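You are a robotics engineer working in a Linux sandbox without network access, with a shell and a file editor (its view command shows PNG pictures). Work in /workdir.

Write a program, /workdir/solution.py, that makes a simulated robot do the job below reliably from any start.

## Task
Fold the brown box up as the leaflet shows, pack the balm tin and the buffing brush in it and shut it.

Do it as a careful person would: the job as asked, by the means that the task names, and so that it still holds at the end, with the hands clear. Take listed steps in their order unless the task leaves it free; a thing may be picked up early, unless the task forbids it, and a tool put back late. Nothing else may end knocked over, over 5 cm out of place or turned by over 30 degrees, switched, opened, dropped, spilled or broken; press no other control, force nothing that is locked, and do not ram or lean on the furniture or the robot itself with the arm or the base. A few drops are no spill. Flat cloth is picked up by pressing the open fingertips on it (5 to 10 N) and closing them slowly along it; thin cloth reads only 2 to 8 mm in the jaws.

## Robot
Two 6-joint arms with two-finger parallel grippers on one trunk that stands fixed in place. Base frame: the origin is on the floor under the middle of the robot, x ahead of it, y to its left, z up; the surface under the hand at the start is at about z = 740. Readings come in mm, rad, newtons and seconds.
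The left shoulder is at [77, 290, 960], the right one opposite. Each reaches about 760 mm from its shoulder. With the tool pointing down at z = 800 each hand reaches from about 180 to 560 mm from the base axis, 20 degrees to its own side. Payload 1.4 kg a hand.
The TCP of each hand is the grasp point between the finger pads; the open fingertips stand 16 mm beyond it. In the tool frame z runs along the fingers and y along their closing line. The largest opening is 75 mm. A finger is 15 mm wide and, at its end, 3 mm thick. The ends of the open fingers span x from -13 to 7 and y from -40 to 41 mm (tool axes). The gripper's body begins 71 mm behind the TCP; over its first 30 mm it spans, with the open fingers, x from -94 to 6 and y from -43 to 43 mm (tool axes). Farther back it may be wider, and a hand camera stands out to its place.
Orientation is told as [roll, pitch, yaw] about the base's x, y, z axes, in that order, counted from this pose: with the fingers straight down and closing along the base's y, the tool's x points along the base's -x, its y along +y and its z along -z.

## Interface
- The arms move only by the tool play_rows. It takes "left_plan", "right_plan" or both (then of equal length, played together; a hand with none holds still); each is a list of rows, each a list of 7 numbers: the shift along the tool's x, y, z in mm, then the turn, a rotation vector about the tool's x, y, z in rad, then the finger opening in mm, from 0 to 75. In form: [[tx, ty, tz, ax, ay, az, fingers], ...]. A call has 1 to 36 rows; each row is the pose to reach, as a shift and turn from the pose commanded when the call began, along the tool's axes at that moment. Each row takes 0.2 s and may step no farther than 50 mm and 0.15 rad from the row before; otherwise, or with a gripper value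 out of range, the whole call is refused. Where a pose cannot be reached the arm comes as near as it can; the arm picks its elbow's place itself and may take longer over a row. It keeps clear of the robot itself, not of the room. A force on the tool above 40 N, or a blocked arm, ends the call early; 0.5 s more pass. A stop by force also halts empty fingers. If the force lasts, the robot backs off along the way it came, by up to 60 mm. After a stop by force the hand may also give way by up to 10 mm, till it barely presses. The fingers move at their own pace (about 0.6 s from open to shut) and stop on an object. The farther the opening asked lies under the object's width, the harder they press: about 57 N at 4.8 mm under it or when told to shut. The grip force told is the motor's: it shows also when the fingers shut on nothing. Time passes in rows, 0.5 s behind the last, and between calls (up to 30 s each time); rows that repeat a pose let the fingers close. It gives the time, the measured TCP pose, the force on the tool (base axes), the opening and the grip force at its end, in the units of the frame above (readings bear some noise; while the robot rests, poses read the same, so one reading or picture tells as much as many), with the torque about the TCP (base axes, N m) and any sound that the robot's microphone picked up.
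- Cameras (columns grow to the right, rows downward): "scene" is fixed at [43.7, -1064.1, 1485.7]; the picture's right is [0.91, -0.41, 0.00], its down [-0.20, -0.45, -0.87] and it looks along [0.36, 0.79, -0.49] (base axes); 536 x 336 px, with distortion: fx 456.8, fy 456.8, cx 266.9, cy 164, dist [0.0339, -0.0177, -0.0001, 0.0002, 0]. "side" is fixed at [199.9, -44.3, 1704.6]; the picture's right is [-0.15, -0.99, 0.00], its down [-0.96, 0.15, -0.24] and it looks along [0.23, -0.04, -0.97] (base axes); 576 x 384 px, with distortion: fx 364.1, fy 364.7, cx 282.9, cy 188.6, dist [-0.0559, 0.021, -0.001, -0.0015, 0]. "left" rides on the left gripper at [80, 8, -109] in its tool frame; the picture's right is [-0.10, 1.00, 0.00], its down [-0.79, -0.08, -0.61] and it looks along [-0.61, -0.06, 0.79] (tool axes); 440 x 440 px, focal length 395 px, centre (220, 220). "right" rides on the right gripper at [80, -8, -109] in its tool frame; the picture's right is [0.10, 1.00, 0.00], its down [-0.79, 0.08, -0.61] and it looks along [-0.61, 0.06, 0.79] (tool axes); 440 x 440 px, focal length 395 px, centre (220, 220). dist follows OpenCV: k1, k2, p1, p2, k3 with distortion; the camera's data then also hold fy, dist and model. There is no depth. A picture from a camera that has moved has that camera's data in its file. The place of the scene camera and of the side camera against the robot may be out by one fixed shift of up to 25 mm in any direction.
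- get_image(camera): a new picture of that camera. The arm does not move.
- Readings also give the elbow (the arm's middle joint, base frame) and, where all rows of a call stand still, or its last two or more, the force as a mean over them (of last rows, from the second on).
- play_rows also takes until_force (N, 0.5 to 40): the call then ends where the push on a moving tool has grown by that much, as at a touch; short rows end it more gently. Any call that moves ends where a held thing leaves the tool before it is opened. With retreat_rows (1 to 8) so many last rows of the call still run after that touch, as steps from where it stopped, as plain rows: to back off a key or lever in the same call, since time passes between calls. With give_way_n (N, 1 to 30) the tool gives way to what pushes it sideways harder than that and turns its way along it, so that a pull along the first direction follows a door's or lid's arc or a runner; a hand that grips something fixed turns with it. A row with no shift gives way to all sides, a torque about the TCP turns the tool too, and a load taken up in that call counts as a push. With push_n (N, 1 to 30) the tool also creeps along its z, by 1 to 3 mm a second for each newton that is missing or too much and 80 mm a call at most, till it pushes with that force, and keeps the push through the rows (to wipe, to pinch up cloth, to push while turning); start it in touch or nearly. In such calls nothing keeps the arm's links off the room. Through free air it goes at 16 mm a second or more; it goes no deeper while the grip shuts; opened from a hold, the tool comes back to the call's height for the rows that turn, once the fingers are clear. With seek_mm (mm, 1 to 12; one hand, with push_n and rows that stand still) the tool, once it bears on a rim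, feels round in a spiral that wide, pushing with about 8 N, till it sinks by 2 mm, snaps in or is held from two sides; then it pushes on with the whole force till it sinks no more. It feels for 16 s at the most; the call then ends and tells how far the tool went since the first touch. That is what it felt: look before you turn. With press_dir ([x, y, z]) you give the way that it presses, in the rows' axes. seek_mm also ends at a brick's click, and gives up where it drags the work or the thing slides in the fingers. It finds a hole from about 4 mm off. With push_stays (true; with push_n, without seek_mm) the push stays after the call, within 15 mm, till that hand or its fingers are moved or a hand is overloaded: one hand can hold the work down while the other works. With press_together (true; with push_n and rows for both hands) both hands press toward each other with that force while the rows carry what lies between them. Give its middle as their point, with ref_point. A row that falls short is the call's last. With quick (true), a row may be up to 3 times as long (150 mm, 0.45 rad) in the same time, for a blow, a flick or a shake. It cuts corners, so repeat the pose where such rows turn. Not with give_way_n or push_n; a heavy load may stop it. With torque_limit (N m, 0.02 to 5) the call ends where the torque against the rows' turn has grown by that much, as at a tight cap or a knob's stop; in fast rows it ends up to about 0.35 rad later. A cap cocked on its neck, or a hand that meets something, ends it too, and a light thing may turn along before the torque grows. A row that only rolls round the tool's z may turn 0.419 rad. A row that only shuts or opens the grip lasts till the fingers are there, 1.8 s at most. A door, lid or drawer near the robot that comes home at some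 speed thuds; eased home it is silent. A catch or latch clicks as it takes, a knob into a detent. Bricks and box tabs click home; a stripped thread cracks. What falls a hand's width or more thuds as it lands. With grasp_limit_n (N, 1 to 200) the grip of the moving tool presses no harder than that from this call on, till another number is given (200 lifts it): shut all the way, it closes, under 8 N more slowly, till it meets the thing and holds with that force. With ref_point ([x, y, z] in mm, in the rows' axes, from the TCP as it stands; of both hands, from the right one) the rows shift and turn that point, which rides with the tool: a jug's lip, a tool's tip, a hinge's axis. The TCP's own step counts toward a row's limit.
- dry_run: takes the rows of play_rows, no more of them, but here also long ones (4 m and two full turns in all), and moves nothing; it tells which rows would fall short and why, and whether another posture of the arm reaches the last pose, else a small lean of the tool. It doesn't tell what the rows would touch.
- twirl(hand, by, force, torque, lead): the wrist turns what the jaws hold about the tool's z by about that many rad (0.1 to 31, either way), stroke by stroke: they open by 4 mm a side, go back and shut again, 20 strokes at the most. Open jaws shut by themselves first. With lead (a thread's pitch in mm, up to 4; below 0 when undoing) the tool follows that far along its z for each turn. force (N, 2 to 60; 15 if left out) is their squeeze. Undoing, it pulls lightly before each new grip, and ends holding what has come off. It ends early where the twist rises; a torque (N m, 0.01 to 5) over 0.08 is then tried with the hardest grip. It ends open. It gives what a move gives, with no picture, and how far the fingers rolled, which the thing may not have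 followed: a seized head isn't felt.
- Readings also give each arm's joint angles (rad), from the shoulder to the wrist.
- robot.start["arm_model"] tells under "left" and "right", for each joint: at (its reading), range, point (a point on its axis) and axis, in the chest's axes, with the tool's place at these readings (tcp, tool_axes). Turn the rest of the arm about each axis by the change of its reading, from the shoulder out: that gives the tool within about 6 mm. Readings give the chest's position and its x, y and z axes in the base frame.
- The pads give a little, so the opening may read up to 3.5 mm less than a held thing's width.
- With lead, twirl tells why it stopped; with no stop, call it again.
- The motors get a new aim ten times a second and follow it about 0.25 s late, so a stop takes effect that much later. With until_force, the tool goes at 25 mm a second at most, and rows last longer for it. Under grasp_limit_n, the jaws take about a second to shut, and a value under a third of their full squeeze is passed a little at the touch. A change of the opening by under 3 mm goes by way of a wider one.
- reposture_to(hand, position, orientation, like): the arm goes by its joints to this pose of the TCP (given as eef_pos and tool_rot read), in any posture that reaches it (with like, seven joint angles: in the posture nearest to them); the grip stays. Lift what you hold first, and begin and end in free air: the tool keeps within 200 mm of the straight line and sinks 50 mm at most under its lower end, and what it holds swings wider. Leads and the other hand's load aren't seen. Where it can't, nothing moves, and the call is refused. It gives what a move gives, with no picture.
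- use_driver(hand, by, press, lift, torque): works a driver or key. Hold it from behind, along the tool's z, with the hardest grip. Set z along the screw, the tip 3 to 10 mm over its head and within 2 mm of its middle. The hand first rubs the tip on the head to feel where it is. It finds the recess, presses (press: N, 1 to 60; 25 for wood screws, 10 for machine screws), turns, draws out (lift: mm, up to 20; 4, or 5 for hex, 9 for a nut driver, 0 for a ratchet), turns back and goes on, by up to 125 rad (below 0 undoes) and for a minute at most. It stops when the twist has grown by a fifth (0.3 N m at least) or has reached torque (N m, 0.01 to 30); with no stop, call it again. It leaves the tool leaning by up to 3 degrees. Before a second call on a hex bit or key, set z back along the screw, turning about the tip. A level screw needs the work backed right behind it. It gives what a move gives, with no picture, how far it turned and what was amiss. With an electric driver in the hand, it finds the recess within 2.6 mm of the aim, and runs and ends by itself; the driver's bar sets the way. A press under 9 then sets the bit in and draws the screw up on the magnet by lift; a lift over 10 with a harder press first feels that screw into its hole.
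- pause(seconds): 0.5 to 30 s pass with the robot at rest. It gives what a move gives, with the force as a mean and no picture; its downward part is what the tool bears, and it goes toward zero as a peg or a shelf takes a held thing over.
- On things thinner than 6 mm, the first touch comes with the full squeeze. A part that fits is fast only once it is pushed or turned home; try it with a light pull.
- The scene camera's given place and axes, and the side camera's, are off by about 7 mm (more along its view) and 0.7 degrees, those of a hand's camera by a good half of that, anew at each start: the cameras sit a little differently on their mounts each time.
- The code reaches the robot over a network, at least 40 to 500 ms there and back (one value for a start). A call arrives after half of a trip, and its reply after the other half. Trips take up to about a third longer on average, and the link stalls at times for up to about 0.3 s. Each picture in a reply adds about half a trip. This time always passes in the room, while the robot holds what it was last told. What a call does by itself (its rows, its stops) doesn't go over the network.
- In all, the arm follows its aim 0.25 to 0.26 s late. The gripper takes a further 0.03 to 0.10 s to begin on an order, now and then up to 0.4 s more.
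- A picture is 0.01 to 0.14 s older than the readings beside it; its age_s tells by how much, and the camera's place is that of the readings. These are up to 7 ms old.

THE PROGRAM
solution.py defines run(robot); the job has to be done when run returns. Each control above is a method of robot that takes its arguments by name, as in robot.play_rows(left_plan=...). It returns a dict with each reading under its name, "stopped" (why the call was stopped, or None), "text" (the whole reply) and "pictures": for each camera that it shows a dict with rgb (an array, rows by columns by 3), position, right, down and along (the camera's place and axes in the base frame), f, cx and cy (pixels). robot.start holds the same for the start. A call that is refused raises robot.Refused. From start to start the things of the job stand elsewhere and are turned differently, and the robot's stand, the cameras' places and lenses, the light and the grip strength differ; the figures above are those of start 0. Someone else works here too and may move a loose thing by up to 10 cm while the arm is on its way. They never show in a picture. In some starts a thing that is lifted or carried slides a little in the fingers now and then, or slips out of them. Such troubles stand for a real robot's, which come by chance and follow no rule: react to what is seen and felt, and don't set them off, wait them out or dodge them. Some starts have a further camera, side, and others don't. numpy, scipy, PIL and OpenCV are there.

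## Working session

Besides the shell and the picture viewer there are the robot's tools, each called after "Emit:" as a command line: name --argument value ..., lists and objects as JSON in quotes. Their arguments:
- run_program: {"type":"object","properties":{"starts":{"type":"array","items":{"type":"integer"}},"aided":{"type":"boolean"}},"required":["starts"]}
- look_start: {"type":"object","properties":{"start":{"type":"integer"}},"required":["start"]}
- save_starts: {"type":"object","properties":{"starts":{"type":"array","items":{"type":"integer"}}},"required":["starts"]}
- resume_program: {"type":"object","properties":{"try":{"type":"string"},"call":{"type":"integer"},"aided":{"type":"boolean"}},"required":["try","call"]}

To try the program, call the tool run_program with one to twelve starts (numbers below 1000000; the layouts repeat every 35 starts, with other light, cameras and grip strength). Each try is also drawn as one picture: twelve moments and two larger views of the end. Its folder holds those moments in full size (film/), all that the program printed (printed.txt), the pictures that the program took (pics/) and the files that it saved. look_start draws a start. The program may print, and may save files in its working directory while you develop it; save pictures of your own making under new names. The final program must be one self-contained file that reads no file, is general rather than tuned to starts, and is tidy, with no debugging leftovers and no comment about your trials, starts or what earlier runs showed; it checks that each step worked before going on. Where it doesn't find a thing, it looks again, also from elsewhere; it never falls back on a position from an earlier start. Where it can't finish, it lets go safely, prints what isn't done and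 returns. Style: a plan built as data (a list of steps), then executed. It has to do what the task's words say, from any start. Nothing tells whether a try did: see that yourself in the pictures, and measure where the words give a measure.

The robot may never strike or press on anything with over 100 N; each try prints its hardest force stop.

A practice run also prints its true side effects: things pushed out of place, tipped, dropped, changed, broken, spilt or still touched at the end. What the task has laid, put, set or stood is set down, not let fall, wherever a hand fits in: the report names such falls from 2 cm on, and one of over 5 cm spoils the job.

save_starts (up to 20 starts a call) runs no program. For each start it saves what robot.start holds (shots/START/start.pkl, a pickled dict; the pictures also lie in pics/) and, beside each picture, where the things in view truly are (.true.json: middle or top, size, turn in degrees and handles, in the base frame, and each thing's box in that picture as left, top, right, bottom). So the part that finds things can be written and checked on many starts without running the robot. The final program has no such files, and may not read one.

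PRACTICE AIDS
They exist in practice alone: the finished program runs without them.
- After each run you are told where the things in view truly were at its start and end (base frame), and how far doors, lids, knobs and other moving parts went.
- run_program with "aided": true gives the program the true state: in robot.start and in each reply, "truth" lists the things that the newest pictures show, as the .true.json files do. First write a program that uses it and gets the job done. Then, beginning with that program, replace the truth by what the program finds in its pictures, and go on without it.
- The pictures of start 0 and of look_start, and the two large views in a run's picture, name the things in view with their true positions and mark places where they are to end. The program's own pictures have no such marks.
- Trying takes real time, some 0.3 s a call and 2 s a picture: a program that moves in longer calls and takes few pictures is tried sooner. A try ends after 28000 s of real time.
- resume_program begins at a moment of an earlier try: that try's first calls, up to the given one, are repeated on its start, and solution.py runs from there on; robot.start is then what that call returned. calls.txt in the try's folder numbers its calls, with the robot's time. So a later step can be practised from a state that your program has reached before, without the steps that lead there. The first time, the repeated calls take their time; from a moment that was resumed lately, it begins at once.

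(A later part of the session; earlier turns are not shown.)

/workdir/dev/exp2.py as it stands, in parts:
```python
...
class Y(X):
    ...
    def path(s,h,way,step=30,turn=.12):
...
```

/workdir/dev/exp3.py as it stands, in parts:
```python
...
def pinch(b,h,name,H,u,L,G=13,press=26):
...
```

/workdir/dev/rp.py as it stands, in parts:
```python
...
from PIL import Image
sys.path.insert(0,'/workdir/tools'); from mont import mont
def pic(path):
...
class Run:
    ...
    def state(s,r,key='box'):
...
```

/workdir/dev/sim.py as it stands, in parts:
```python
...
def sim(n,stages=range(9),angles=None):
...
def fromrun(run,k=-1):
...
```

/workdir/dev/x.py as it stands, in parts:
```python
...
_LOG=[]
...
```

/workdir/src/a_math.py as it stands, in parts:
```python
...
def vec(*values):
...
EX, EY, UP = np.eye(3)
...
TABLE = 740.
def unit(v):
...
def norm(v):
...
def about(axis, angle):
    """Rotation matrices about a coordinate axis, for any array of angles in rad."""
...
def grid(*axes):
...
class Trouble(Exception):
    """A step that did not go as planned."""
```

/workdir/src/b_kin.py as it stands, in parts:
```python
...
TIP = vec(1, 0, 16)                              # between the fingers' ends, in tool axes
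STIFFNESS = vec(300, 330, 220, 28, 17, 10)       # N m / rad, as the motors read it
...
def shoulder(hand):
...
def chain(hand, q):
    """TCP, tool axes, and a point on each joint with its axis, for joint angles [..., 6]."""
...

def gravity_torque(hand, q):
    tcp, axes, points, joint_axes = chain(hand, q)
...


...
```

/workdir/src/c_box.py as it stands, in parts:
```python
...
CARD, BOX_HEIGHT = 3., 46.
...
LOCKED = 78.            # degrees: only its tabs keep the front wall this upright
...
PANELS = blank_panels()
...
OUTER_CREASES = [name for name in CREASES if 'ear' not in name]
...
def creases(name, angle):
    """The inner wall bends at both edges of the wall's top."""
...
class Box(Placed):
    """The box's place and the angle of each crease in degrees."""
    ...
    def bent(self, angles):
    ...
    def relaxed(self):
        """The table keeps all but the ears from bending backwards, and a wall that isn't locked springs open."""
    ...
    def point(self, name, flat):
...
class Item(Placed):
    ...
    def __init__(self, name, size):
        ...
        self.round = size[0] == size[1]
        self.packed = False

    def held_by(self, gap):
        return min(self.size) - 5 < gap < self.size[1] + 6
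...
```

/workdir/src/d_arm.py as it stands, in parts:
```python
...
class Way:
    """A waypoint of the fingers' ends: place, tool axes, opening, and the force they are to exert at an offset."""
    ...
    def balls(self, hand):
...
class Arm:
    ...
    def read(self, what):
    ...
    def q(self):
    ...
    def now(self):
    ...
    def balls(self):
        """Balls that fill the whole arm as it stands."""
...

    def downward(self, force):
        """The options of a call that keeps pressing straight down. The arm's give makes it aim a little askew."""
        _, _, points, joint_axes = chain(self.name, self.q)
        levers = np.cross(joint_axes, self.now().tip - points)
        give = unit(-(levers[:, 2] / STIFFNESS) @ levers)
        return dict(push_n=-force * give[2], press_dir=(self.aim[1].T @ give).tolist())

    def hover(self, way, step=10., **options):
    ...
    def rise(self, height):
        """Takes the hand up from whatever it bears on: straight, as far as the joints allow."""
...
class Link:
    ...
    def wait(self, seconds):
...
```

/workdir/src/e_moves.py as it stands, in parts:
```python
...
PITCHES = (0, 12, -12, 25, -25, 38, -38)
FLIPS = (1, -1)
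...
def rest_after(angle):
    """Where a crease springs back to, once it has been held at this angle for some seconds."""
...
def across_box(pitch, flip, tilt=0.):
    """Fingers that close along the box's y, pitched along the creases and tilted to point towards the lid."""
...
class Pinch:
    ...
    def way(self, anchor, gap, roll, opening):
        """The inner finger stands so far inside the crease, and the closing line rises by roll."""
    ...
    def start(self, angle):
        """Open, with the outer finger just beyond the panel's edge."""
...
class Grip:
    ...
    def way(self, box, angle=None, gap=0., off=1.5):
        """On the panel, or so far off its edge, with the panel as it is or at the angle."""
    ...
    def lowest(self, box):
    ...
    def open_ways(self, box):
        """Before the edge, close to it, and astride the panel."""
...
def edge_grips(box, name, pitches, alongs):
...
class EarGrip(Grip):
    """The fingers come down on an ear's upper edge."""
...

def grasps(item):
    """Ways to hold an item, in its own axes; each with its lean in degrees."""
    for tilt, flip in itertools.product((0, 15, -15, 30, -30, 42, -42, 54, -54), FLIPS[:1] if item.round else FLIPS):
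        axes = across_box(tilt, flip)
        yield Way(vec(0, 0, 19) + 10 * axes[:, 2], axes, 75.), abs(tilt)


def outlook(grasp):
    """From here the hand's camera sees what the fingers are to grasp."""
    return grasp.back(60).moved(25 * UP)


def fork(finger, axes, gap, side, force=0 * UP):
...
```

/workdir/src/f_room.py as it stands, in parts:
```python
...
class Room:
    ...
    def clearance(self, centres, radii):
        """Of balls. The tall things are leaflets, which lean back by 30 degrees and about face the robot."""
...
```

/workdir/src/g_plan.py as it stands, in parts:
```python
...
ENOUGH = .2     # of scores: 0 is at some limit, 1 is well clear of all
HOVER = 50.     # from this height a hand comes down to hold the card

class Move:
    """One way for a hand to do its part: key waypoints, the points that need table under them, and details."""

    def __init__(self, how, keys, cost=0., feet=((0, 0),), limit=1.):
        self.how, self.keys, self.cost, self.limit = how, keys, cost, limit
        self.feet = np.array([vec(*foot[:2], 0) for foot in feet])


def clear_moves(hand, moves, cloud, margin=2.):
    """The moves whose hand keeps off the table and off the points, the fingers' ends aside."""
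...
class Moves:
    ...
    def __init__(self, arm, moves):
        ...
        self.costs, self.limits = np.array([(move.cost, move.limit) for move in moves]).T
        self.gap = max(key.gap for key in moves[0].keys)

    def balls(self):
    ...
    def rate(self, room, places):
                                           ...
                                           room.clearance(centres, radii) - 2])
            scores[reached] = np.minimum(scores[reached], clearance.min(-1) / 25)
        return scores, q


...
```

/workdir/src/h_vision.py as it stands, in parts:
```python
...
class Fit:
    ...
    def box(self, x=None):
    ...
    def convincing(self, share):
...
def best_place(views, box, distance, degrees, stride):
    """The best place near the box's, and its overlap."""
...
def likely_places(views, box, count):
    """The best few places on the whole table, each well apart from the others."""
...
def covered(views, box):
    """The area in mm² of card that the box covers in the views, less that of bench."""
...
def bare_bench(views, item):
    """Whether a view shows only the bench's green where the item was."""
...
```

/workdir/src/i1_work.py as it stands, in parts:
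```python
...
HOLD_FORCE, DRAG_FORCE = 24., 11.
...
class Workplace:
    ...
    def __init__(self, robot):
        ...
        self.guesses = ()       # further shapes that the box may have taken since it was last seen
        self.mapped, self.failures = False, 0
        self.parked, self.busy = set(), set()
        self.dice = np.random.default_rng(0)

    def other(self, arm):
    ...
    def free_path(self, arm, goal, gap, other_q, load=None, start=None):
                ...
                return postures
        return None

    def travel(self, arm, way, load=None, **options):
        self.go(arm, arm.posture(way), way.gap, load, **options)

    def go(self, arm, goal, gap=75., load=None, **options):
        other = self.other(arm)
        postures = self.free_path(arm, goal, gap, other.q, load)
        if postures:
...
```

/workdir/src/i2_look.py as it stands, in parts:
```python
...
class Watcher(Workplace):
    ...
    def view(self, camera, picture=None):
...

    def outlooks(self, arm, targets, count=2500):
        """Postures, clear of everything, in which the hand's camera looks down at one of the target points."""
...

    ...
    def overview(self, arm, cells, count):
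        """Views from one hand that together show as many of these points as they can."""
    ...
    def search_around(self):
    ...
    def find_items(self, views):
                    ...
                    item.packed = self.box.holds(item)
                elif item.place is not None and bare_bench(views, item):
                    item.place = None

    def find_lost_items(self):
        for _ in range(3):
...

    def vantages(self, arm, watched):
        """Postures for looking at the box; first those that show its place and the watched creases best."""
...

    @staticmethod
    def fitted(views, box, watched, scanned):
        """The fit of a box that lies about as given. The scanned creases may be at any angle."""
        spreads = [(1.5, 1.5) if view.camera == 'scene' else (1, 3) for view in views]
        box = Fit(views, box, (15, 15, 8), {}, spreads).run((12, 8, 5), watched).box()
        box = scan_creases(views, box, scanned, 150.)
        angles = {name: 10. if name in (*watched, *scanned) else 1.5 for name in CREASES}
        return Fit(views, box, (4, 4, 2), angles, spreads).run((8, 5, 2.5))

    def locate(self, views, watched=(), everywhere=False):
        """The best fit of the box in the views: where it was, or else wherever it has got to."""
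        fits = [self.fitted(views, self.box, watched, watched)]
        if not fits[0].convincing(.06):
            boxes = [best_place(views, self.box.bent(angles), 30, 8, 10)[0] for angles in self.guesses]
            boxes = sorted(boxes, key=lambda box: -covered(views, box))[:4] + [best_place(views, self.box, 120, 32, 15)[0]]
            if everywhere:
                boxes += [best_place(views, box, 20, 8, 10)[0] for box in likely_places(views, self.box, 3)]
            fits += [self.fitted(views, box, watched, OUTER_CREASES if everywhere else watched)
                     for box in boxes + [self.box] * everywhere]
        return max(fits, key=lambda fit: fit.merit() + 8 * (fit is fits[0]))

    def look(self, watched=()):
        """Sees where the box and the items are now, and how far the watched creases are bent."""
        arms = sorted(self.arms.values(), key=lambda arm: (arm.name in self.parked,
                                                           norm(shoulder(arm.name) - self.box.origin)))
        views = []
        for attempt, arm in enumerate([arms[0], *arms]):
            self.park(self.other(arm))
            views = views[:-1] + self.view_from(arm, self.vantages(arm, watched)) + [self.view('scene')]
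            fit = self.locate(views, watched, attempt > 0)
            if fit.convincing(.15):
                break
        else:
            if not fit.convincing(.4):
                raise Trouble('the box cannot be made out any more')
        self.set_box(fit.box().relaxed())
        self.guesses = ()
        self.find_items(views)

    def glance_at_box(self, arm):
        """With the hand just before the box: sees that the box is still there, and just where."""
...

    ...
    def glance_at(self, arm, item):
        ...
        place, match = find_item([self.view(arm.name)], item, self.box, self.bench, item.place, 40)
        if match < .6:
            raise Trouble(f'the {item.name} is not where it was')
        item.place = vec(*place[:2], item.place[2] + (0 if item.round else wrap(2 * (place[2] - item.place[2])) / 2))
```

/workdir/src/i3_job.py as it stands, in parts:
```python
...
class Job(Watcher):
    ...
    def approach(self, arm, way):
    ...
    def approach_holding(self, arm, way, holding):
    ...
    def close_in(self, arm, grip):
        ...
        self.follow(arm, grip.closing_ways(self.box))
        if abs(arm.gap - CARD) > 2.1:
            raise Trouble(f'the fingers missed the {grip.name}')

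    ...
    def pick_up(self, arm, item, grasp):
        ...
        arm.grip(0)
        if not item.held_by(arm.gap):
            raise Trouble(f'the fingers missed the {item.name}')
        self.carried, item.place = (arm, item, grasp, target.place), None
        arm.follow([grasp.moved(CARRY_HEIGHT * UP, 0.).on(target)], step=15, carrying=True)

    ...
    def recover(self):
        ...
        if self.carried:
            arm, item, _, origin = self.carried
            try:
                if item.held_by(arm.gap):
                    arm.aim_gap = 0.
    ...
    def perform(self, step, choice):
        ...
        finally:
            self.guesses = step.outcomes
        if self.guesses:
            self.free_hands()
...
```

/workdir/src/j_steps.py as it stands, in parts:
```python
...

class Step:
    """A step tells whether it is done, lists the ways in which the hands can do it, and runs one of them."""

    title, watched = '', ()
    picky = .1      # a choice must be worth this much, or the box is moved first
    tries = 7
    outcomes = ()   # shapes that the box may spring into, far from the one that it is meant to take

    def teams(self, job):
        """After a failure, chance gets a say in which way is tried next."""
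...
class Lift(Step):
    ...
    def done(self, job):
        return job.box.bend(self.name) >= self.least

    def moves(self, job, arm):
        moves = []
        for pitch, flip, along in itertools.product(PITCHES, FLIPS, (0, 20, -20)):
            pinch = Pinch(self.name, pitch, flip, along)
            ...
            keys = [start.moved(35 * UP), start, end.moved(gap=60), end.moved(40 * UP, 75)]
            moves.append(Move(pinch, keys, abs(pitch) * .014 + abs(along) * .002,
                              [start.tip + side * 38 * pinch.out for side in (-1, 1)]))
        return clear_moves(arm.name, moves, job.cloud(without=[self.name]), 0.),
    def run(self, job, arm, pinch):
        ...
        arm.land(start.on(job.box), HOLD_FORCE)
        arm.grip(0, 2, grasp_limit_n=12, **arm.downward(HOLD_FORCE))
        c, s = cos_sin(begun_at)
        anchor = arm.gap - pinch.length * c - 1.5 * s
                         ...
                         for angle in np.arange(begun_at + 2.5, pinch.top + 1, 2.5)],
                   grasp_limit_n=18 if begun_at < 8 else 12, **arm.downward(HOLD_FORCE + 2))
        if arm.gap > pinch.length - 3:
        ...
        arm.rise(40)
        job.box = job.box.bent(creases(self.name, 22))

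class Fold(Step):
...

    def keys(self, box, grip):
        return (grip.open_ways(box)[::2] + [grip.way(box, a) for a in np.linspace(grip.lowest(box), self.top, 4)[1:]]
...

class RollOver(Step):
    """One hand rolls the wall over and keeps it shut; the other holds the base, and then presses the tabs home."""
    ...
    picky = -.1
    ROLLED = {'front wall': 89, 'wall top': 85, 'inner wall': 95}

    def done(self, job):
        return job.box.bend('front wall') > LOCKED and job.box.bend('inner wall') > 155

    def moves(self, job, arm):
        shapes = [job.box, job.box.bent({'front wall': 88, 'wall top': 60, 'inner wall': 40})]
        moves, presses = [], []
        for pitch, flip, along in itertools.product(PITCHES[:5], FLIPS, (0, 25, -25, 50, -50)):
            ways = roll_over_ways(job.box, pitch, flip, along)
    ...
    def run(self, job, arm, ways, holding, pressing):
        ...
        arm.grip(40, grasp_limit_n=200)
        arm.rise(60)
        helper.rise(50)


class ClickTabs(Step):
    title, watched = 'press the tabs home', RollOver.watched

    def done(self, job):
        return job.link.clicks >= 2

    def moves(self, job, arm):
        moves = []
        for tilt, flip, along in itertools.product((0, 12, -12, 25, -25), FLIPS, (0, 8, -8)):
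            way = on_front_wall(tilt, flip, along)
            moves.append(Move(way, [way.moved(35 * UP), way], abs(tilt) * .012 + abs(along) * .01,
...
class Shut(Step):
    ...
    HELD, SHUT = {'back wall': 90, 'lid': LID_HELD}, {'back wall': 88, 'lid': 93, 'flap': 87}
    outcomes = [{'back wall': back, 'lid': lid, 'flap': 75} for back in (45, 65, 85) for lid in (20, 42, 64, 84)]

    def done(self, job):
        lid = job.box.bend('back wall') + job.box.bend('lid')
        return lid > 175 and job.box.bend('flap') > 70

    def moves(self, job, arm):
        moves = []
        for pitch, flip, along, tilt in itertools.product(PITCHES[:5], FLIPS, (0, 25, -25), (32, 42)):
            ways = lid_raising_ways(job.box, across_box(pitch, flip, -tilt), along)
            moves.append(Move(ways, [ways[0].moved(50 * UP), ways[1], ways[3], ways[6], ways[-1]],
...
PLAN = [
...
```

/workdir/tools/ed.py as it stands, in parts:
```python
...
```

```bash
cd /workdir; cp -r src old/src_087; cat > /tmp/e1.py <<'E'
import sys; sys.path.insert(0,'/workdir/tools')
from ed import *
# --- lift
sub('src/d_arm.py','''    def downward(self, force):
        """The options of a call that keeps pressing straight down. The arm's give makes it aim a little askew."""
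        _, _, points, joint_axes = chain(self.name, self.q)
        levers = np.cross(joint_axes, self.now().tip - points)
        give = unit(-(levers[:, 2] / STIFFNESS) @ levers)
        return dict(push_n=-force * give[2], press_dir=(self.aim[1].T @ give).tolist())
''','''    def downward(self, force, plumb=False):
        """The options of a call that keeps pressing straight down. Unless plumb, it aims askew for the arm's give."""
        aim = -UP if plumb else pressing_aim(self.name, self.q)
        return dict(push_n=-force * aim[2], press_dir=(self.aim[1].T @ aim).tolist())
''')
sub('src/b_kin.py','''def gravity_torque(''','''def pressing_aim(hand, q):
    """The direction in which soft joints have to be sent, so that the fingers press straight down."""
    tcp, axes, points, joint_axes = chain(hand, q)
    levers = np.cross(joint_axes, (tcp + axes @ TIP)[..., None, :] - points)
    aim = -((levers[..., 2] / STIFFNESS)[..., None] * levers).sum(-2)
    return aim / norm(aim)[..., None]


def gravity_torque(''')
sub('src/g_plan.py','''    """One way for a hand to do its part: key waypoints, the points that need table under them, and details."""

    def __init__(self, how, keys, cost=0., feet=((0, 0),), limit=1.):
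        self.how, self.keys, self.cost, self.limit = how, keys, cost, limit
''','''    """One way for a hand to do its part: key waypoints, the points that need table under them, and details.
    Fingers that drag against a direction while they press down jam if the arm gives that way."""

    def __init__(self, how, keys, cost=0., feet=((0, 0),), limit=1., against=0 * UP):
        self.how, self.keys, self.cost, self.limit, self.against = how, keys, cost, limit, against
''')
sub('src/g_plan.py','''        self.gap = max(key.gap for key in moves[0].keys)
''','''        self.against = np.array([move.against for move in moves])
        self.gap = max(key.gap for key in moves[0].keys)
''')
sub('src/g_plan.py','''            scores[reached] = np.minimum(scores[reached], clearance.min(-1) / 25)
''','''            against = (self.against @ about(2, -places[:, 2]))[reached]
            jam = (pressing_aim(self.hand, q[reached][:, 0]) * against).sum(-1)
            scores[reached] = np.minimum.reduce([scores[reached], clearance.min(-1) / 25,
                                                 np.interp(jam, (JAM / 2, 2 * JAM), (1, .35))])
''')
sub('src/g_plan.py','''HOVER = 50. ''','''JAM = .3        # so much of the arm's give may lie against dragging fingers
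HOVER = 50. ''')
between('src/j_steps.py','class Step:','    def teams(','''class Step:
    """A step tells whether it is done, lists the ways in which the hands can do it, and runs one of them."""

    title, watched = '', ()
    picky = .1      # a choice must be worth this much, or the box is moved first
    tries = 9

''')
sub('src/j_steps.py','''        return None


class Lift''','''        return None

    def outcomes(self, job):
        """Shapes that the box may have sprung into, far from the one that it is taken to have."""
        return ()


class Lift''')
sub('src/j_steps.py','''        return job.box.bend(self.name) >= self.least

    def moves(self, job, arm):
        moves = []
        for pitch, flip, along in itertools.product(PITCHES, FLIPS, (0, 20, -20)):''','''        return job.box.bend(self.name) >= self.least + min(4 * job.misses[self.name], 8)

    def moves(self, job, arm):
        moves = []
        for pitch, flip, along in itertools.product(PITCHES[:5], FLIPS, (0, 20, -20)):''')
sub('src/j_steps.py','''abs(pitch) * .014 + abs(along) * .002,
                              [start.tip + side * 38 * pinch.out for side in (-1, 1)]))''','''abs(pitch) * .018 + abs(along) * .002,
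                              [start.tip + side * 38 * pinch.out for side in (-1, 1)], against=pinch.out))''')
sub('src/j_steps.py','''        arm.grip(0, 2, grasp_limit_n=12, **arm.downward(HOLD_FORCE))
''','''        plumb = pressing_aim(arm.name, arm.q) @ job.box.axes @ pinch.out > JAM
        arm.grip(0, 2, grasp_limit_n=12, **arm.downward(HOLD_FORCE - 2 * plumb, plumb))
''')
sub('src/j_steps.py','**arm.downward(HOLD_FORCE + 2))','**arm.downward(HOLD_FORCE + 2 * (not plumb), plumb))')
sub('src/j_steps.py','''        job.box = job.box.bent(creases(self.name, 22))''','''        job.box = job.box.bent(creases(self.name, max(22, begun_at + 6)))''')
# --- misses
sub('src/i1_work.py','''        self.mapped, self.failures = False, 0
''','''        self.mapped, self.failures, self.misses = False, 0, collections.Counter()
''')
sub('src/i3_job.py','''        if abs(arm.gap - CARD) > 2.1:
''','''        askew = grip.lowest(self.box) - self.box.bend(grip.name) > 20
        if not CARD - 2.1 < arm.gap < CARD + (3.6 if askew else 2.1):
            self.misses[grip.name] += 1
''')
# --- fold tops
between('src/j_steps.py','    def keys(self, box, grip):','class RollOver','''    @staticmethod
    def keys(box, grip, top):
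        return (grip.open_ways(box)[::2] + [grip.way(box, a) for a in np.linspace(grip.lowest(box), top, 4)[1:]]
                + [grip.way(box, rest_after(top), 30., 40)])

    def moves(self, job, arm):
        """Each grip bends as far over as what stands on the other side lets it."""
        panel, cloud, moves = PANELS[self.name], job.cloud(without=[self.name]), []
        grips = edge_grips(job.box, self.name, PITCHES, (0, 18, -18))
        for less in (0, 3, 6):
            moves += clear_moves(arm.name, [
                Move((grip, self.top - less), self.keys(job.box, grip, self.top - less), grip.cost + .03 * less,
                     [panel.hinge, panel.hinge - 80 * panel.outward]) for grip in grips], cloud)
            grips = [grip for grip in grips if all(move.how[0] is not grip for move in moves)]
        return moves,

    def run(self, job, arm, how, holding=None):
        grip, top = how
        if holding:
            job.approach_holding(arm, grip.open_ways(job.box)[0], holding)
        else:
            job.approach(arm, grip.open_ways(job.box)[0])
        job.close_in(arm, grip)
        job.bend(arm, grip, top)
        job.link.wait(SETTING_TIME)
        job.bend(arm, grip, rest_after(top))
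        job.let_go(arm, grip)
        job.box = job.box.bent({ear: EARS_SPLAY for ear in self.ears if job.box.bend(ear) < 20})
        if holding:
            job.other(arm).rise(HOVER)


class FoldEar(Fold):
    def moves(self, job, arm):
        moves = []
        for pitch, flip in itertools.product((0, 14, -14), FLIPS):
            grip = EarGrip(job.box, self.name, pitch, flip)
            moves.append(Move((grip, self.top), self.keys(job.box, grip, self.top), abs(pitch) * .015))
        spots = BASE_SPOTS + LID_SPOTS + ((0, 95), (45, -100), (-45, -100))
        return moves, [(holding_moves(job, job.other(arm), spots, [job.box]), slice(None))]


''')
# --- outcomes
sub('src/j_steps.py','''    ROLLED = {'front wall': 89, 'wall top': 85, 'inner wall': 95}
''','''    ROLLED, SPRUNG, LOW = (dict(zip(('front wall', 'wall top', 'inner wall'), angles))
                           for angles in ((89, 85, 95), (52, 40, 68), (30, 15, 30)))
''')
sub('src/j_steps.py','''job.box.bend('inner wall') > 155

''','''job.box.bend('inner wall') > 155

    def outcomes(self, job):
        return (self.SPRUNG, self.LOW) if job.link.clicks < 2 else ()

''')
sub('src/j_steps.py','''    title, watched = 'press the tabs home', RollOver.watched
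''','''    title, watched = 'press the tabs home', RollOver.watched
''')
sub('src/j_steps.py','''        return job.link.clicks >= 2

''','''        return job.link.clicks >= 2

    def outcomes(self, job):
        return RollOver().outcomes(job)

''')
sub('src/j_steps.py','''    outcomes = [{'back wall': back, 'lid': lid, 'flap': 75} for back in (45, 65, 85) for lid in (20, 42, 64, 84)]
''','')
sub('src/j_steps.py','''job.box.bend('flap') > 70

''','''job.box.bend('flap') > 70

    def outcomes(self, job):
        return [{'back wall': back, 'lid': lid, 'flap': 75} for back in (45, 65, 85) for lid in (20, 42, 64, 84)]

''')
sub('src/i3_job.py','self.guesses = step.outcomes\n','self.guesses = step.outcomes(self)\n')
between('src/i2_look.py','        if not fits[0].convincing(.06):','        return max(fits','''        boxes = [best_place(views, self.box.bent(angles), 30, 8, 10)[0] for angles in self.guesses]
        boxes = sorted(boxes, key=lambda box: -covered(views, box))[:4]
        doubtful = not fits[0].convincing(.06)
        if doubtful:
            boxes.append(best_place(views, self.box, 120, 32, 15)[0])
        if doubtful and everywhere:
            boxes += [self.box] + [best_place(views, box, 20, 8, 10)[0] for box in likely_places(views, self.box, 3)]
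        fits += [self.fitted(views, box, watched, OUTER_CREASES if everywhere else watched) for box in boxes]
''')
# --- items
sub('src/c_box.py','''        self.packed = False

''','''        self.packed, self.lost_at = False, None

    def lose(self, point):
        self.place, self.lost_at = None, point[:2]

''')
sub('src/i2_look.py','''bare_bench(views, item):
                    item.place = None
''','''bare_bench(views, item):
                    item.lose(item.place)
''')
between('src/i2_look.py','    def find_lost_items','    def vantages','''    def search_near(self, point):
        """Views of the table around a point, from the nearer hand and from the scene camera."""
        cells = grid(*(middle + np.arange(-120, 121, 30.) for middle in point), [TABLE]).reshape(-1, 3)
        arm = min(self.arms.values(), key=lambda arm: norm(shoulder(arm.name)[:2] - point))
        return self.overview(arm, cells, 2) + [self.view('scene')]

    def find_lost_items(self):
        for item in self.items.values():
            if item.place is None and item.lost_at is not None:
                self.find_items(self.search_near(item.lost_at))
            for _ in range(3):
                if item.place is None:
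                    self.find_items(self.search_around())
            if item.place is None:
                raise Trouble(f'the {item.name} is nowhere to be seen')

''')
sub('src/i2_look.py','''        if match < .6:
''','''        if match < .6:
            item.lose(item.place)
''')
sub('src/i3_job.py','''        if not item.held_by(arm.gap):
            raise Trouble(f'the fingers missed the {item.name}')
        self.carried, item.place = (arm, item, grasp, target.place), None
''','''        item.lose(item.place)
        if not item.held_by(arm.gap):
            raise Trouble(f'the fingers missed the {item.name}')
        self.carried = arm, item, grasp, target.place
''')
sub('src/i3_job.py','''            arm, item, _, origin = self.carried
''','''            arm, item, _, origin = self.carried
            item.lose(arm.now().tip)
''')
between('src/e_moves.py','def grasps(item):','def outlook','''def grasps(item):
    """Ways to hold an item, in its own axes; each with its lean in degrees. A far block is taken by its near end."""
    for tilt, flip in itertools.product((0, 15, -15, 30, -30, 42, -42, 52, -52), FLIPS[:1] if item.round else FLIPS):
        axes = across_box(tilt, flip)
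        for nearer in (0, 28) if abs(tilt) > 40 and not item.round else (0,):
            grasp = Way(vec(-nearer * np.sign(axes[0, 2]), 0, 19) + 10 * axes[:, 2], axes, 75.)
            centres, radii = grasp.balls('left')
            if (centres[:, 2] - radii).min() > 1:
                yield grasp, abs(tilt) + nearer


''')
E
python3 /tmp/e1.py; grep -n "def about" -A12 src/a_math.py; cat > /tmp/q.py <<'E'
import sys; sys.argv=['x']
exec(open('/workdir/dev/sim.py').read().split("if __name__")[0])
print=builtins.print
j=fromrun('087_start85')
for it in j.items.values():
    print([(t,g.tip.round().tolist(),round(g.axes[2,0],1)) for g,t in grasps(it)])
it=j.items['brush']; L=j.arms['left']
print([(t,round(j.picking(L,it,g)[0],2)) for g,t in grasps(it)])
_LOG.clear()
for title,chains in PLAN[5:]: j.complete(chains)
print('\n'.join(_LOG))
E
export OMP_NUM_THREADS=1 OPENBLAS_NUM_THREADS=1; python3 /tmp/q.py
```

```text
48:def about(axis, angle):
49-    """Rotation matrices about a coordinate axis, for any array of angles in rad."""
50-    i, j = (axis + 1) % 3, (axis + 2) % 3
51-    matrix = np.zeros(np.shape(angle) + (3, 3))
52-    matrix[..., axis, axis] = 1
53-    matrix[..., i, i] = matrix[..., j, j] = np.cos(angle)
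54-    matrix[..., j, i] = np.sin(angle)
55-    matrix[..., i, j] = -matrix[..., j, i]
56-    return matrix
57-
58-
59-def apply(matrix, v):
60-    return np.einsum('...ij,...j->...i', matrix, v)
[(0, [0.0, 0.0, 9.0], np.float64(0.0)), (0, [0.0, 0.0, 9.0], np.float64(0.0)), (15, [-3.0, 0.0, 9.0], np.float64(0.3)), (15, [-3.0, 0.0, 9.0], np.float64(-0.3)), (15, [3.0, 0.0, 9.0], np.float64(-0.3)), (15, [3.0, 0.0, 9.0], np.float64(0.3)), (30, [-5.0, 0.0, 10.0], np.float64(0.5)), (30, [-5.0, 0.0, 10.0], np.float64(-0.5)), (30, [5.0, 0.0, 10.0], np.float64(-0.5)), (30, [5.0, 0.0, 10.0], np.float64(0.5)), (42, [-7.0, 0.0, 12.0], np.float64(-0.7)), (70, [21.0, 0.0, 12.0], np.float64(-0.7)), (42, [7.0, 0.0, 12.0], np.float64(-0.7)), (70, [-21.0, 0.0, 12.0], np.float64(-0.7)), (52, [-8.0, 0.0, 13.0], np.float64(-0.8)), (80, [20.0, 0.0, 13.0], np.float64(-0.8)), (52, [8.0, 0.0, 13.0], np.float64(-0.8)), (80, [-20.0, 0.0, 13.0], np.float64(-0.8))]
[(0, [0.0, 0.0, 9.0], np.float64(0.0)), (15, [-3.0, 0.0, 9.0], np.float64(0.3)), (15, [3.0, 0.0, 9.0], np.float64(-0.3)), (30, [-5.0, 0.0, 10.0], np.float64(0.5)), (30, [5.0, 0.0, 10.0], np.float64(-0.5)), (42, [7.0, 0.0, 12.0], np.float64(-0.7)), (52, [8.0, 0.0, 13.0], np.float64(-0.8))]
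[(0, np.float64(-37.54)), (0, np.float64(-37.54)), (15, np.float64(-37.54)), (15, np.float64(-37.54)), (15, np.float64(-37.54)), (15, np.float64(-37.54)), (30, np.float64(-37.54)), (30, np.float64(-37.54)), (30, np.float64(-37.54)), (30, np.float64(-37.54)), (42, np.float64(-37.54)), (70, np.float64(-37.54)), (42, np.float64(-37.54)), (70, np.float64(-37.54)), (52, np.float64(-37.54)), (80, np.float64(0.53)), (52, np.float64(-37.54)), (80, np.float64(-37.54))]
slide right right side to [ 437. -103.] -156 goal [ 437. -103.] -156 cost 526 of 2974
  look t16 c3 [ 437. -103.] -156 86 90 | 87 88 93 95 | 90 85 95 | 31 5 | 92 93 66
slide right right side to [ 437. -103.] -166 goal [ 437. -103.] -166 cost 525 of 2966
  look t26 c5 [ 437. -103.] -166 86 90 | 87 88 93 95 | 90 85 95 | 31 5 | 92 93 66
pack brush L 0.5/-0.0
  look t55 c5 [ 437. -103.] -166 86 90 | 87 88 93 95 | 90 85 95 | 31 5 | 92 93 66
slide right right side to [437.  72.] -176 goal [437.  72.] -176 cost 688 of 3816
  look t80 c14 [437.  72.] -176 86 90 | 87 88 93 95 | 90 85 95 | 31 5 | 92 93 66
shut lid R 1.0/0.8
  look t169 c15 [437.  72.] -176 86 90 | 87 88 93 95 | 90 85 95 | 88 93 | 92 93 87
```

```bash
cd /workdir; export OMP_NUM_THREADS=1 OPENBLAS_NUM_THREADS=1; (python3 dev/sim.py 5 > /tmp/a.txt 2>&1 &) ; python3 dev/sim.py 3; sleep 5; cat /tmp/a.txt; grep -v look /tmp/sim5.txt | cut -c1-90
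```

```text
3 ok slides 6 asides 0 [ 353. -163.] -16  calls 326 cpu 75
lift right side L 1.0/0.6
lift left side R 0.4/0.4
slide right right side57 to [ 420. -252.] 110 goal [ 420. -252.] 110 cost 938 of 981
fold right side R 1.0/0.9
fold left side R 1.0/0.8
slide right left side to [ 395. -227.] 0 goal [ 395. -227.] 0 cost 806 of 1144
fold right front ear R 1.0/1.0
fold left front ear R 1.0/1.0
fold left back ear R 1.0/0.9
slide right left side to [ 445. -302.] 20 goal [ 445. -302.] 20 cost 612 of 1230
fold right back ear R 1.0/1.0
lift inner wall R 1.0/1.0
slide right left side to [ 370. -227.] 140 goal [ 370. -227.] 140 cost 882 of 1035
roll front wall over L 0.9/0.4
lift left wing R 1.0/1.0
slide right right side to [ 497. -225.] 120 goal [ 497. -225.] 120 cost 646 of 2186
lift right wing R 1.0/1.0
fold left wing R 0.7/0.3
slide right left side to [ 522. -425.] 70 goal [ 522. -425.] 70 cost 826 of 2178
fold right wing R 1.0/0.8
lift flap R 0.4/0.3
slide right left side to [ 497. -425.] 30 goal [ 497. -425.] 30 cost 676 of 1985
fold flap R 1.0/1.0
slide right left side to [ 347. -200.] -160 goal [ 347. -200.] -160 cost 1111 of 2169
raise lid and back wall R 1.0/0.9
pack tin L 1.0/0.8
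pack brush L 1.0/0.6
slide right right side to [372.  75.] -180 goal [372.  75.] -180 cost 804 of 4741
shut lid R 1.0/0.9
```

```bash
cd /workdir; cat dev/rp.py
```

```text
import sys,glob,json,os
exec(''.join(open(f).read() for f in sorted(glob.glob('/workdir/src/*.py'))+['/workdir/dev/x.py']))
print=builtins.print
from PIL import Image
sys.path.insert(0,'/workdir/tools'); from mont import mont
def pic(path):
    d=json.load(open(path[:-4]+'.json')); d['rgb']=np.array(Image.open(path).convert('RGB')); return d
class Run:
    class Refused(Exception): pass
    def __init__(s,run):
        s.dir=glob.glob(f'/workdir/runs/{run}')[0]; S=s.S=pickle.load(open(s.dir+'/store.pkl','rb'))
        s.files=[f for f in sorted(glob.glob(s.dir+'/pics/*.png'),key=lambda f:int(os.path.basename(f).split('_')[0])) if '/000_' not in f]
        s.shots=S['shots']; s.start=dict(S['start']); s.start['pictures']={c:pic(f'{s.dir}/pics/000_{c}.png') for c in('left','right','scene')}
        j=s.j=Job(s); s.records=S['records']; s.off=S['off']
        if S['room']:
            for h,a in j.arms.items(): a.cal=S['cal'][h]
            j.scene_twist=S['twist']; j.bench=Room(*S['room']); j.mapped=True
    def view(s,k):
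        cam,_,reply,truth=s.shots[k]; s.j.link.reply=reply; return s.j.view(cam,pic(s.files[k]))
    def rgb(s,k): return cv2.imread(s.files[k])
    def state(s,r,key='box'):
        s.j.box=Box(*r[key][1:])
        for n,(_,p,k) in r['items'].items(): s.j.items[n].place,s.j.items[n].packed=p,k
    def truth(s,k):
        """box and items, from the newest reply that tells them"""
        n=s.shots[k][1]; e=[e for e in s.S['tape'] if e['n']<=n and e['box']]; c,yaw,tilt,ang=e[-1]['box'] if e else ((0,0,0),0,0,{}); it={}
        for T in [s.start.get('truth')]+[x[3] for x in s.shots[:k+1]]:
            for t in T or ():
                for nm,key in ITEMS.items():
                    if t['name']==key: it[nm]=vec(*t['centre'][:2],np.radians(t['yaw']))+s.off
        return Box(vec(*c[:2],np.radians(yaw))+s.off,ang),it
    def solo(s):
        """numbers of the shots that belong to no record"""
        used={k for r in s.records for k in range(r['first'],r['last'])}
        return [k for k in range(s.records[0]['first'],len(s.shots)) if k not in used]
def draw(im,v,pts,c=(0,255,255),closed=True): cv2.polylines(im,[np.int32(v.project(pts)*16)],closed,c,1,cv2.LINE_AA,4); return im
def wire(im,v,box,c=(0,255,255)):
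    f=box.folds()
    for n,p in PANELS.items(): draw(im,v,box.to_world(p.outline@f[n][0].T+f[n][1]),c)
    return im
```

```bash
cd /workdir; export OMP_NUM_THREADS=1 OPENBLAS_NUM_THREADS=1; cat > /tmp/q.py <<'E'
import sys; runs=sys.argv[1:]; sys.argv=['x']
exec(open('/workdir/dev/rp.py').read())
for n in runs:
    R=Run(f'087_start{n}'); j=R.j
    for k,r in enumerate(R.records):
        if r['kind']!='look': continue
        if tuple(r['watched'])==Shut.watched: g=Shut().outcomes(j)
        elif tuple(r['watched'])==RollOver.watched and r['after'][4]<2: g=(RollOver.SPRUNG,RollOver.LOW)
        else: continue
        R.state(r); j.guesses=g; t0=time.process_time()
        views=[R.view(i) for i in range(r['first'],r['first']+2)]
        f=j.locate(views,r['watched']); w=r['watched']; T=Box(*r['true'][1:]); G=Box(*r['got'][1:])
        print(n,k,'ck',r['after'][4],'before',[round(j.box.angles[x]) for x in w],'true',[round(T.angles[x]) for x in w],'old',[round(G.angles[x]) for x in w],'new',[round(f.box().relaxed().angles[x]) for x in w],f.convincing(.15),round(time.process_time()-t0),flush=True)
E
(python3 /tmp/q.py 100 64 40 42 43 > /tmp/a.txt 2>&1 &); python3 /tmp/q.py 68 38 60 85; sleep 20; cat /tmp/a.txt
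```

```text
68 55 ck 0 before [89, 85, 95] true [52, 52, 65] old [51, 48, 68] new [53, 47, 68] True 1
68 57 ck 0 before [89, 85, 95] true [90, 70, 108] old [89, 85, 95] new [89, 85, 95] True 1
68 59 ck 0 before [89, 85, 95] true [90, 70, 107] old [89, 85, 95] new [89, 85, 95] True 1
68 61 ck 0 before [89, 85, 95] true [90, 70, 107] old [90, 85, 95] new [90, 16, 1] True 1
68 63 ck 0 before [90, 85, 95] true [90, 70, 106] old [89, 85, 95] new [89, 85, 95] True 1
68 65 ck 0 before [89, 85, 95] true [89, 70, 105] old [89, 85, 95] new [88, 40, 68] True 2
68 67 ck 0 before [89, 85, 95] true [89, 70, 104] old [89, 84, 95] new [89, 84, 95] True 1
68 69 ck 0 before [89, 84, 95] true [49, 52, 64] old [53, 46, 68] new [51, 45, 68] True 2
68 71 ck 0 before [89, 85, 95] true [52, 21, 68] old [43, 48, 68] new [52, 20, 68] True 2
68 73 ck 0 before [89, 85, 95] true [52, 29, 68] old [43, 48, 68] new [50, 38, 68] True 1
68 77 ck 0 before [89, 85, 95] true [52, 33, 68] old [52, 29, 68] new [52, 29, 68] True 1
68 79 ck 0 before [89, 85, 95] true [52, 33, 68] old [87, 85, 95] new [87, 85, 95] True 1
68 81 ck 0 before [87, 85, 95] true [51, 33, 68] old [55, 48, 68] new [53, 39, 62] True 1
68 83 ck 0 before [89, 85, 95] true [52, 33, 68] old [46, 48, 16] new [54, 16, 68] True 1
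38 29 ck 0 before [89, 85, 95] true [52, 41, 70] old [52, 48, 68] new [50, 48, 34] True 1
38 31 ck 0 before [89, 85, 95] true [52, 41, 70] old [44, 48, 68] new [52, 41, 68] True 1
60 37 ck 0 before [89, 85, 95] true [52, 48, 66] old [50, 48, 68] new [51, 46, 67] True 1
60 39 ck 0 before [50, 48, 68] true [52, 48, 69] old [54, 46, 68] new [59, 16, 68] True 1
85 35 ck 0 before [89, 85, 95] true [52, 48, 65] old [61, 23, 68] new [55, 41, 68] True 1
100 79 ck 2 before [88, 93, 87] true [87, 96, 84] old [86, 93, 87] new [86, 88, 76] True 2
64 56 ck 0 before [0, 8, 9] true [53, 29, 16] old [54, 24, 19] new [54, 24, 19] True 2
64 93 ck 2 before [88, 93, 87] true [87, 96, 84] old [86, 93, 87] new [86, 93, 87] True 2
40 90 ck 2 before [88, 93, 87] true [87, 96, 84] old [87, 93, 87] new [87, 93, 87] True 2
42 34 ck 0 before [0, 7, 10] true [0, 8, 11] old [2, 6, 8] new [2, 6, 8] True 1
42 35 ck 0 before [2, 6, 8] true [0, 8, 9] old [0, 8, 9] new [0, 8, 9] True 1
42 72 ck 2 before [88, 93, 87] true [87, 96, 84] old [85, 91, 87] new [85, 91, 87] True 2
43 27 ck 0 before [89, 85, 95] true [52, 43, 66] old [51, 48, 68] new [52, 44, 37] True 1
43 70 ck 2 before [88, 93, 87] true [88, 96, 84] old [88, 93, 87] new [88, 93, 87] True 2
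```

```bash
cd /workdir; export OMP_NUM_THREADS=1 OPENBLAS_NUM_THREADS=1; grep -oh "ck[0-9]" runs/08*/log.txt | sort | uniq -c; cat > /tmp/e1.py <<'E'
import sys; sys.path.insert(0,'/workdir/tools')
from ed import *
between('src/i2_look.py','        boxes = [best_place(views, self.box.bent(angles)','        return max(fits','''        if not fits[0].convincing(.06):
            boxes = [best_place(views, self.box.bent(angles), 30, 8, 10)[0] for angles in self.guesses]
            boxes = sorted(boxes, key=lambda box: -covered(views, box))[:4]
            boxes.append(best_place(views, self.box, 120, 32, 15)[0])
            if everywhere:
                boxes += [best_place(views, box, 20, 8, 10)[0] for box in likely_places(views, self.box, 3)]
            fits += [self.fitted(views, box, watched, OUTER_CREASES if everywhere else watched)
                     for box in boxes + [self.box] * everywhere]
''')
sub('src/j_steps.py','''        return job.box.bend('front wall') > LOCKED and job.box.bend('inner wall') > 155
''','''        return job.link.clicks > 0 and job.box.bend('front wall') > LOCKED and job.box.bend('inner wall') > 155
''')
sub('src/j_steps.py','(self.SPRUNG, self.LOW) if','(self.ROLLED, self.SPRUNG, self.LOW) if')
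sub('src/j_steps.py','''        arm.rise(60)
        helper.rise(50)
''','''        arm.rise(60)
        helper.rise(50)
        if not job.link.clicks:
            job.box = job.box.bent(self.SPRUNG)
''')
E
python3 /tmp/e1.py
sed -i 's/g=(RollOver.SPRUNG,RollOver.LOW)/g=(RollOver.ROLLED,RollOver.SPRUNG,RollOver.LOW)/; s/R.state(r); j.guesses=g;/R.state(r); j.box=j.box.bent(RollOver.SPRUNG) if len(g)==3 and j.box.bend("front wall")>80 else j.box; j.guesses=g;/' /tmp/q.py; (python3 /tmp/q.py 38 60 85 43 > /tmp/a.txt 2>&1 &); python3 /tmp/q.py 68 ; sleep 2; cat /tmp/a.txt; python3 dev/tape.py 087_start38 282 350 fw wt iw rfe lfe | grep -v hover
```

```text
    389 ck2
68 55 ck 0 before [52, 40, 68] true [52, 52, 65] old [51, 48, 68] new [53, 47, 68] True 0
68 57 ck 0 before [52, 40, 68] true [90, 70, 108] old [89, 85, 95] new [89, 41, 68] True 0
68 59 ck 0 before [52, 40, 68] true [90, 70, 107] old [89, 85, 95] new [89, 40, 68] True 0
68 61 ck 0 before [52, 40, 68] true [90, 70, 107] old [90, 85, 95] new [90, 40, 68] True 0
68 63 ck 0 before [52, 40, 68] true [90, 70, 106] old [89, 85, 95] new [90, 40, 68] True 0
68 65 ck 0 before [52, 40, 68] true [89, 70, 105] old [89, 85, 95] new [87, 25, 54] True 2
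68 67 ck 0 before [52, 40, 68] true [89, 70, 104] old [89, 84, 95] new [89, 41, 69] True 0
68 69 ck 0 before [52, 40, 68] true [49, 52, 64] old [53, 46, 68] new [53, 45, 68] True 0
68 71 ck 0 before [52, 40, 68] true [52, 21, 68] old [43, 48, 68] new [50, 31, 67] True 0
68 73 ck 0 before [52, 40, 68] true [52, 29, 68] old [43, 48, 68] new [51, 38, 68] True 0
68 77 ck 0 before [52, 40, 68] true [52, 33, 68] old [52, 29, 68] new [51, 35, 66] True 0
68 79 ck 0 before [52, 40, 68] true [52, 33, 68] old [87, 85, 95] new [45, 39, 67] True 0
68 81 ck 0 before [52, 40, 68] true [51, 33, 68] old [55, 48, 68] new [53, 38, 62] True 0
68 83 ck 0 before [52, 40, 68] true [52, 33, 68] old [46, 48, 16] new [52, 36, 65] True 0
38 29 ck 0 before [52, 40, 68] true [52, 41, 70] old [52, 48, 68] new [52, 41, 68] True 0
38 31 ck 0 before [52, 40, 68] true [52, 41, 70] old [44, 48, 68] new [52, 41, 68] True 0
60 37 ck 0 before [52, 40, 68] true [52, 48, 66] old [50, 48, 68] new [51, 46, 67] True 0
60 39 ck 0 before [50, 48, 68] true [52, 48, 69] old [54, 46, 68] new [54, 46, 68] True 0
85 35 ck 0 before [52, 40, 68] true [52, 48, 65] old [61, 23, 68] new [55, 41, 68] True 0
43 27 ck 0 before [52, 40, 68] true [52, 43, 66] old [51, 48, 68] new [53, 39, 68] True 0
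43 70 ck 2 before [88, 93, 87] true [88, 96, 84] old [88, 93, 87] new [88, 93, 87] True 0
287 R close_ -98,-6,62 F0,0,1 g26 lag4,-4,2 a0,18,0,86,84   
288 R track -101,-5,54 F1,1,2 g26 lag0,-3,0 a0,18,0,86,84   
289 R track -98,-3,31 F-1,0,2 g26 lag0,-3,0 a0,18,0,86,84   
290 R close_ -96,-4,31 F-3,3,0 g2 lag1,-2,-1 a0,18,0,86,84   
291 R slide -96,-3,31 F-3,-2,2 g2 lag1,-1,-1 a0,18,0,86,84 box-140,5,117   
292 R grip -98,-3,31 F-3,-1,-1 g30 lag0,0,-1 a0,18,0,86,84 box0,2,0   
293 R let_go -104,-4,66 F0,-1,-2 g30 lag-1,-1,-4 a0,18,0,86,84   
roll front wall over L 0.8/0.2
302 R land 0,48,1 F0,-1,10 g0 lag0,-12,16 a0,18,0,86,84   
303 R grip -1,49,-1 F-1,-2,19 g0 lag0,-10,13 a0,18,0,86,84   
306 L run 32,-172,13 F0,0,2 g0 lag2,1,-1 a0,18,0,86,84   
307 L track 30,-172,4 F2,-1,4 g0 lag0,1,1 a0,18,0,86,84   
308 L track 30,-174,3 F3,-1,2 g0 lag1,0,0 a0,18,0,86,84   
309 L run 28,-111,52 F5,-4,2 g56  a60,36,6,86,84   
310 L run 26,-71,58 F3,-5,2 g45 lag-2,-1,4 a89,33,6,89,91   
311 L track 26,-71,58 F5,-4,2 g45 lag-2,-1,4 a89,33,6,89,91   
312 L track 26,-61,51 F4,-6,5 g41 lag-5,2,9 a91,48,10,102,97   
313 L track 26,-57,45 F4,-7,9 g38 lag-8,7,14 a92,56,23,114,100   
314 L track 25,-57,38 F5,-6,12 g34 lag-12,11,18 a91,50,54,106,97   
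315 L track 22,-59,34 F-3,3,2 g31  a89,54,69,90,92  STOP 
316 L track 25,-61,26 F2,-3,7 g28 lag-12,12,11 a87,63,76,89,89   
317 L track 29,-63,15 F-2,2,3 g27 lag-7,8,5 a88,59,97,89,89   
318 L track 27,-62,12 F4,-3,4 g26 lag-5,8,5 a88,58,97,89,89   
319 L run 27,-67,10 F-4,5,1 g14 lag0,2,0 a90,61,112,90,90   
320 L grip 28,-69,10 F3,-2,0 g8 lag0,1,0 a90,62,117,90,90   
321 L run 29,-69,8 F3,-4,6 g8 lag-6,5,7 a90,62,118,90,90   
322 R rise -1,46,47 F-1,1,-2 g0 lag-2,0,-6 a90,62,118,90,90   
326 R land -69,-66,46 F1,-1,9 g0 lag3,-6,11 a90,62,118,90,90   
327 R grip -70,-66,44 F-1,0,18 g0 lag3,-6,8 a90,62,117,90,90   
328 R grip -68,-65,41 F-4,0,26 g0 lag5,-4,6 a90,62,117,90,90   
329 L grip 32,-74,5 F5,-4,3 g40 lag-1,0,3 a90,74,94,90,90 box2,2,1   
330 L rise 33,-75,57 F-1,0,-3 g40 lag1,0,-8 a90,75,94,90,90   
331 R unload -71,-72,47 F-1,1,8 g0 lag3,16,-30 a85,62,70,89,89   
332 R rise -75,-74,80 F0,0,-1 g0 lag-9,2,-16 a56,43,70,87,86 box-3,2,-1   
roll front wall over L 0.9/0.3
342 R land -2,51,1 F0,-2,8 g0 lag-1,-11,16 a52,41,70,87,87   
343 R grip -2,52,-1 F-1,-5,18 g0 lag-1,-8,13 a52,41,70,87,87   
346 L run 27,-94,54 F0,1,2 g53 lag-1,3,1 a52,41,70,87,87   
347 L track 31,-97,39 F0,0,0 g53 lag0,2,2 a52,41,70,87,87   
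348 L track 27,-96,42 F2,-1,-1 g53 lag0,3,2 a52,41,70,87,87   
349 L run 28,-70,37 F0,-1,0 g40 lag-2,2,1 a60,44,75,88,95   
350 L track 28,-70,37 F-1,-1,0 g40 lag-2,2,2 a60,44,75,87,94   
```

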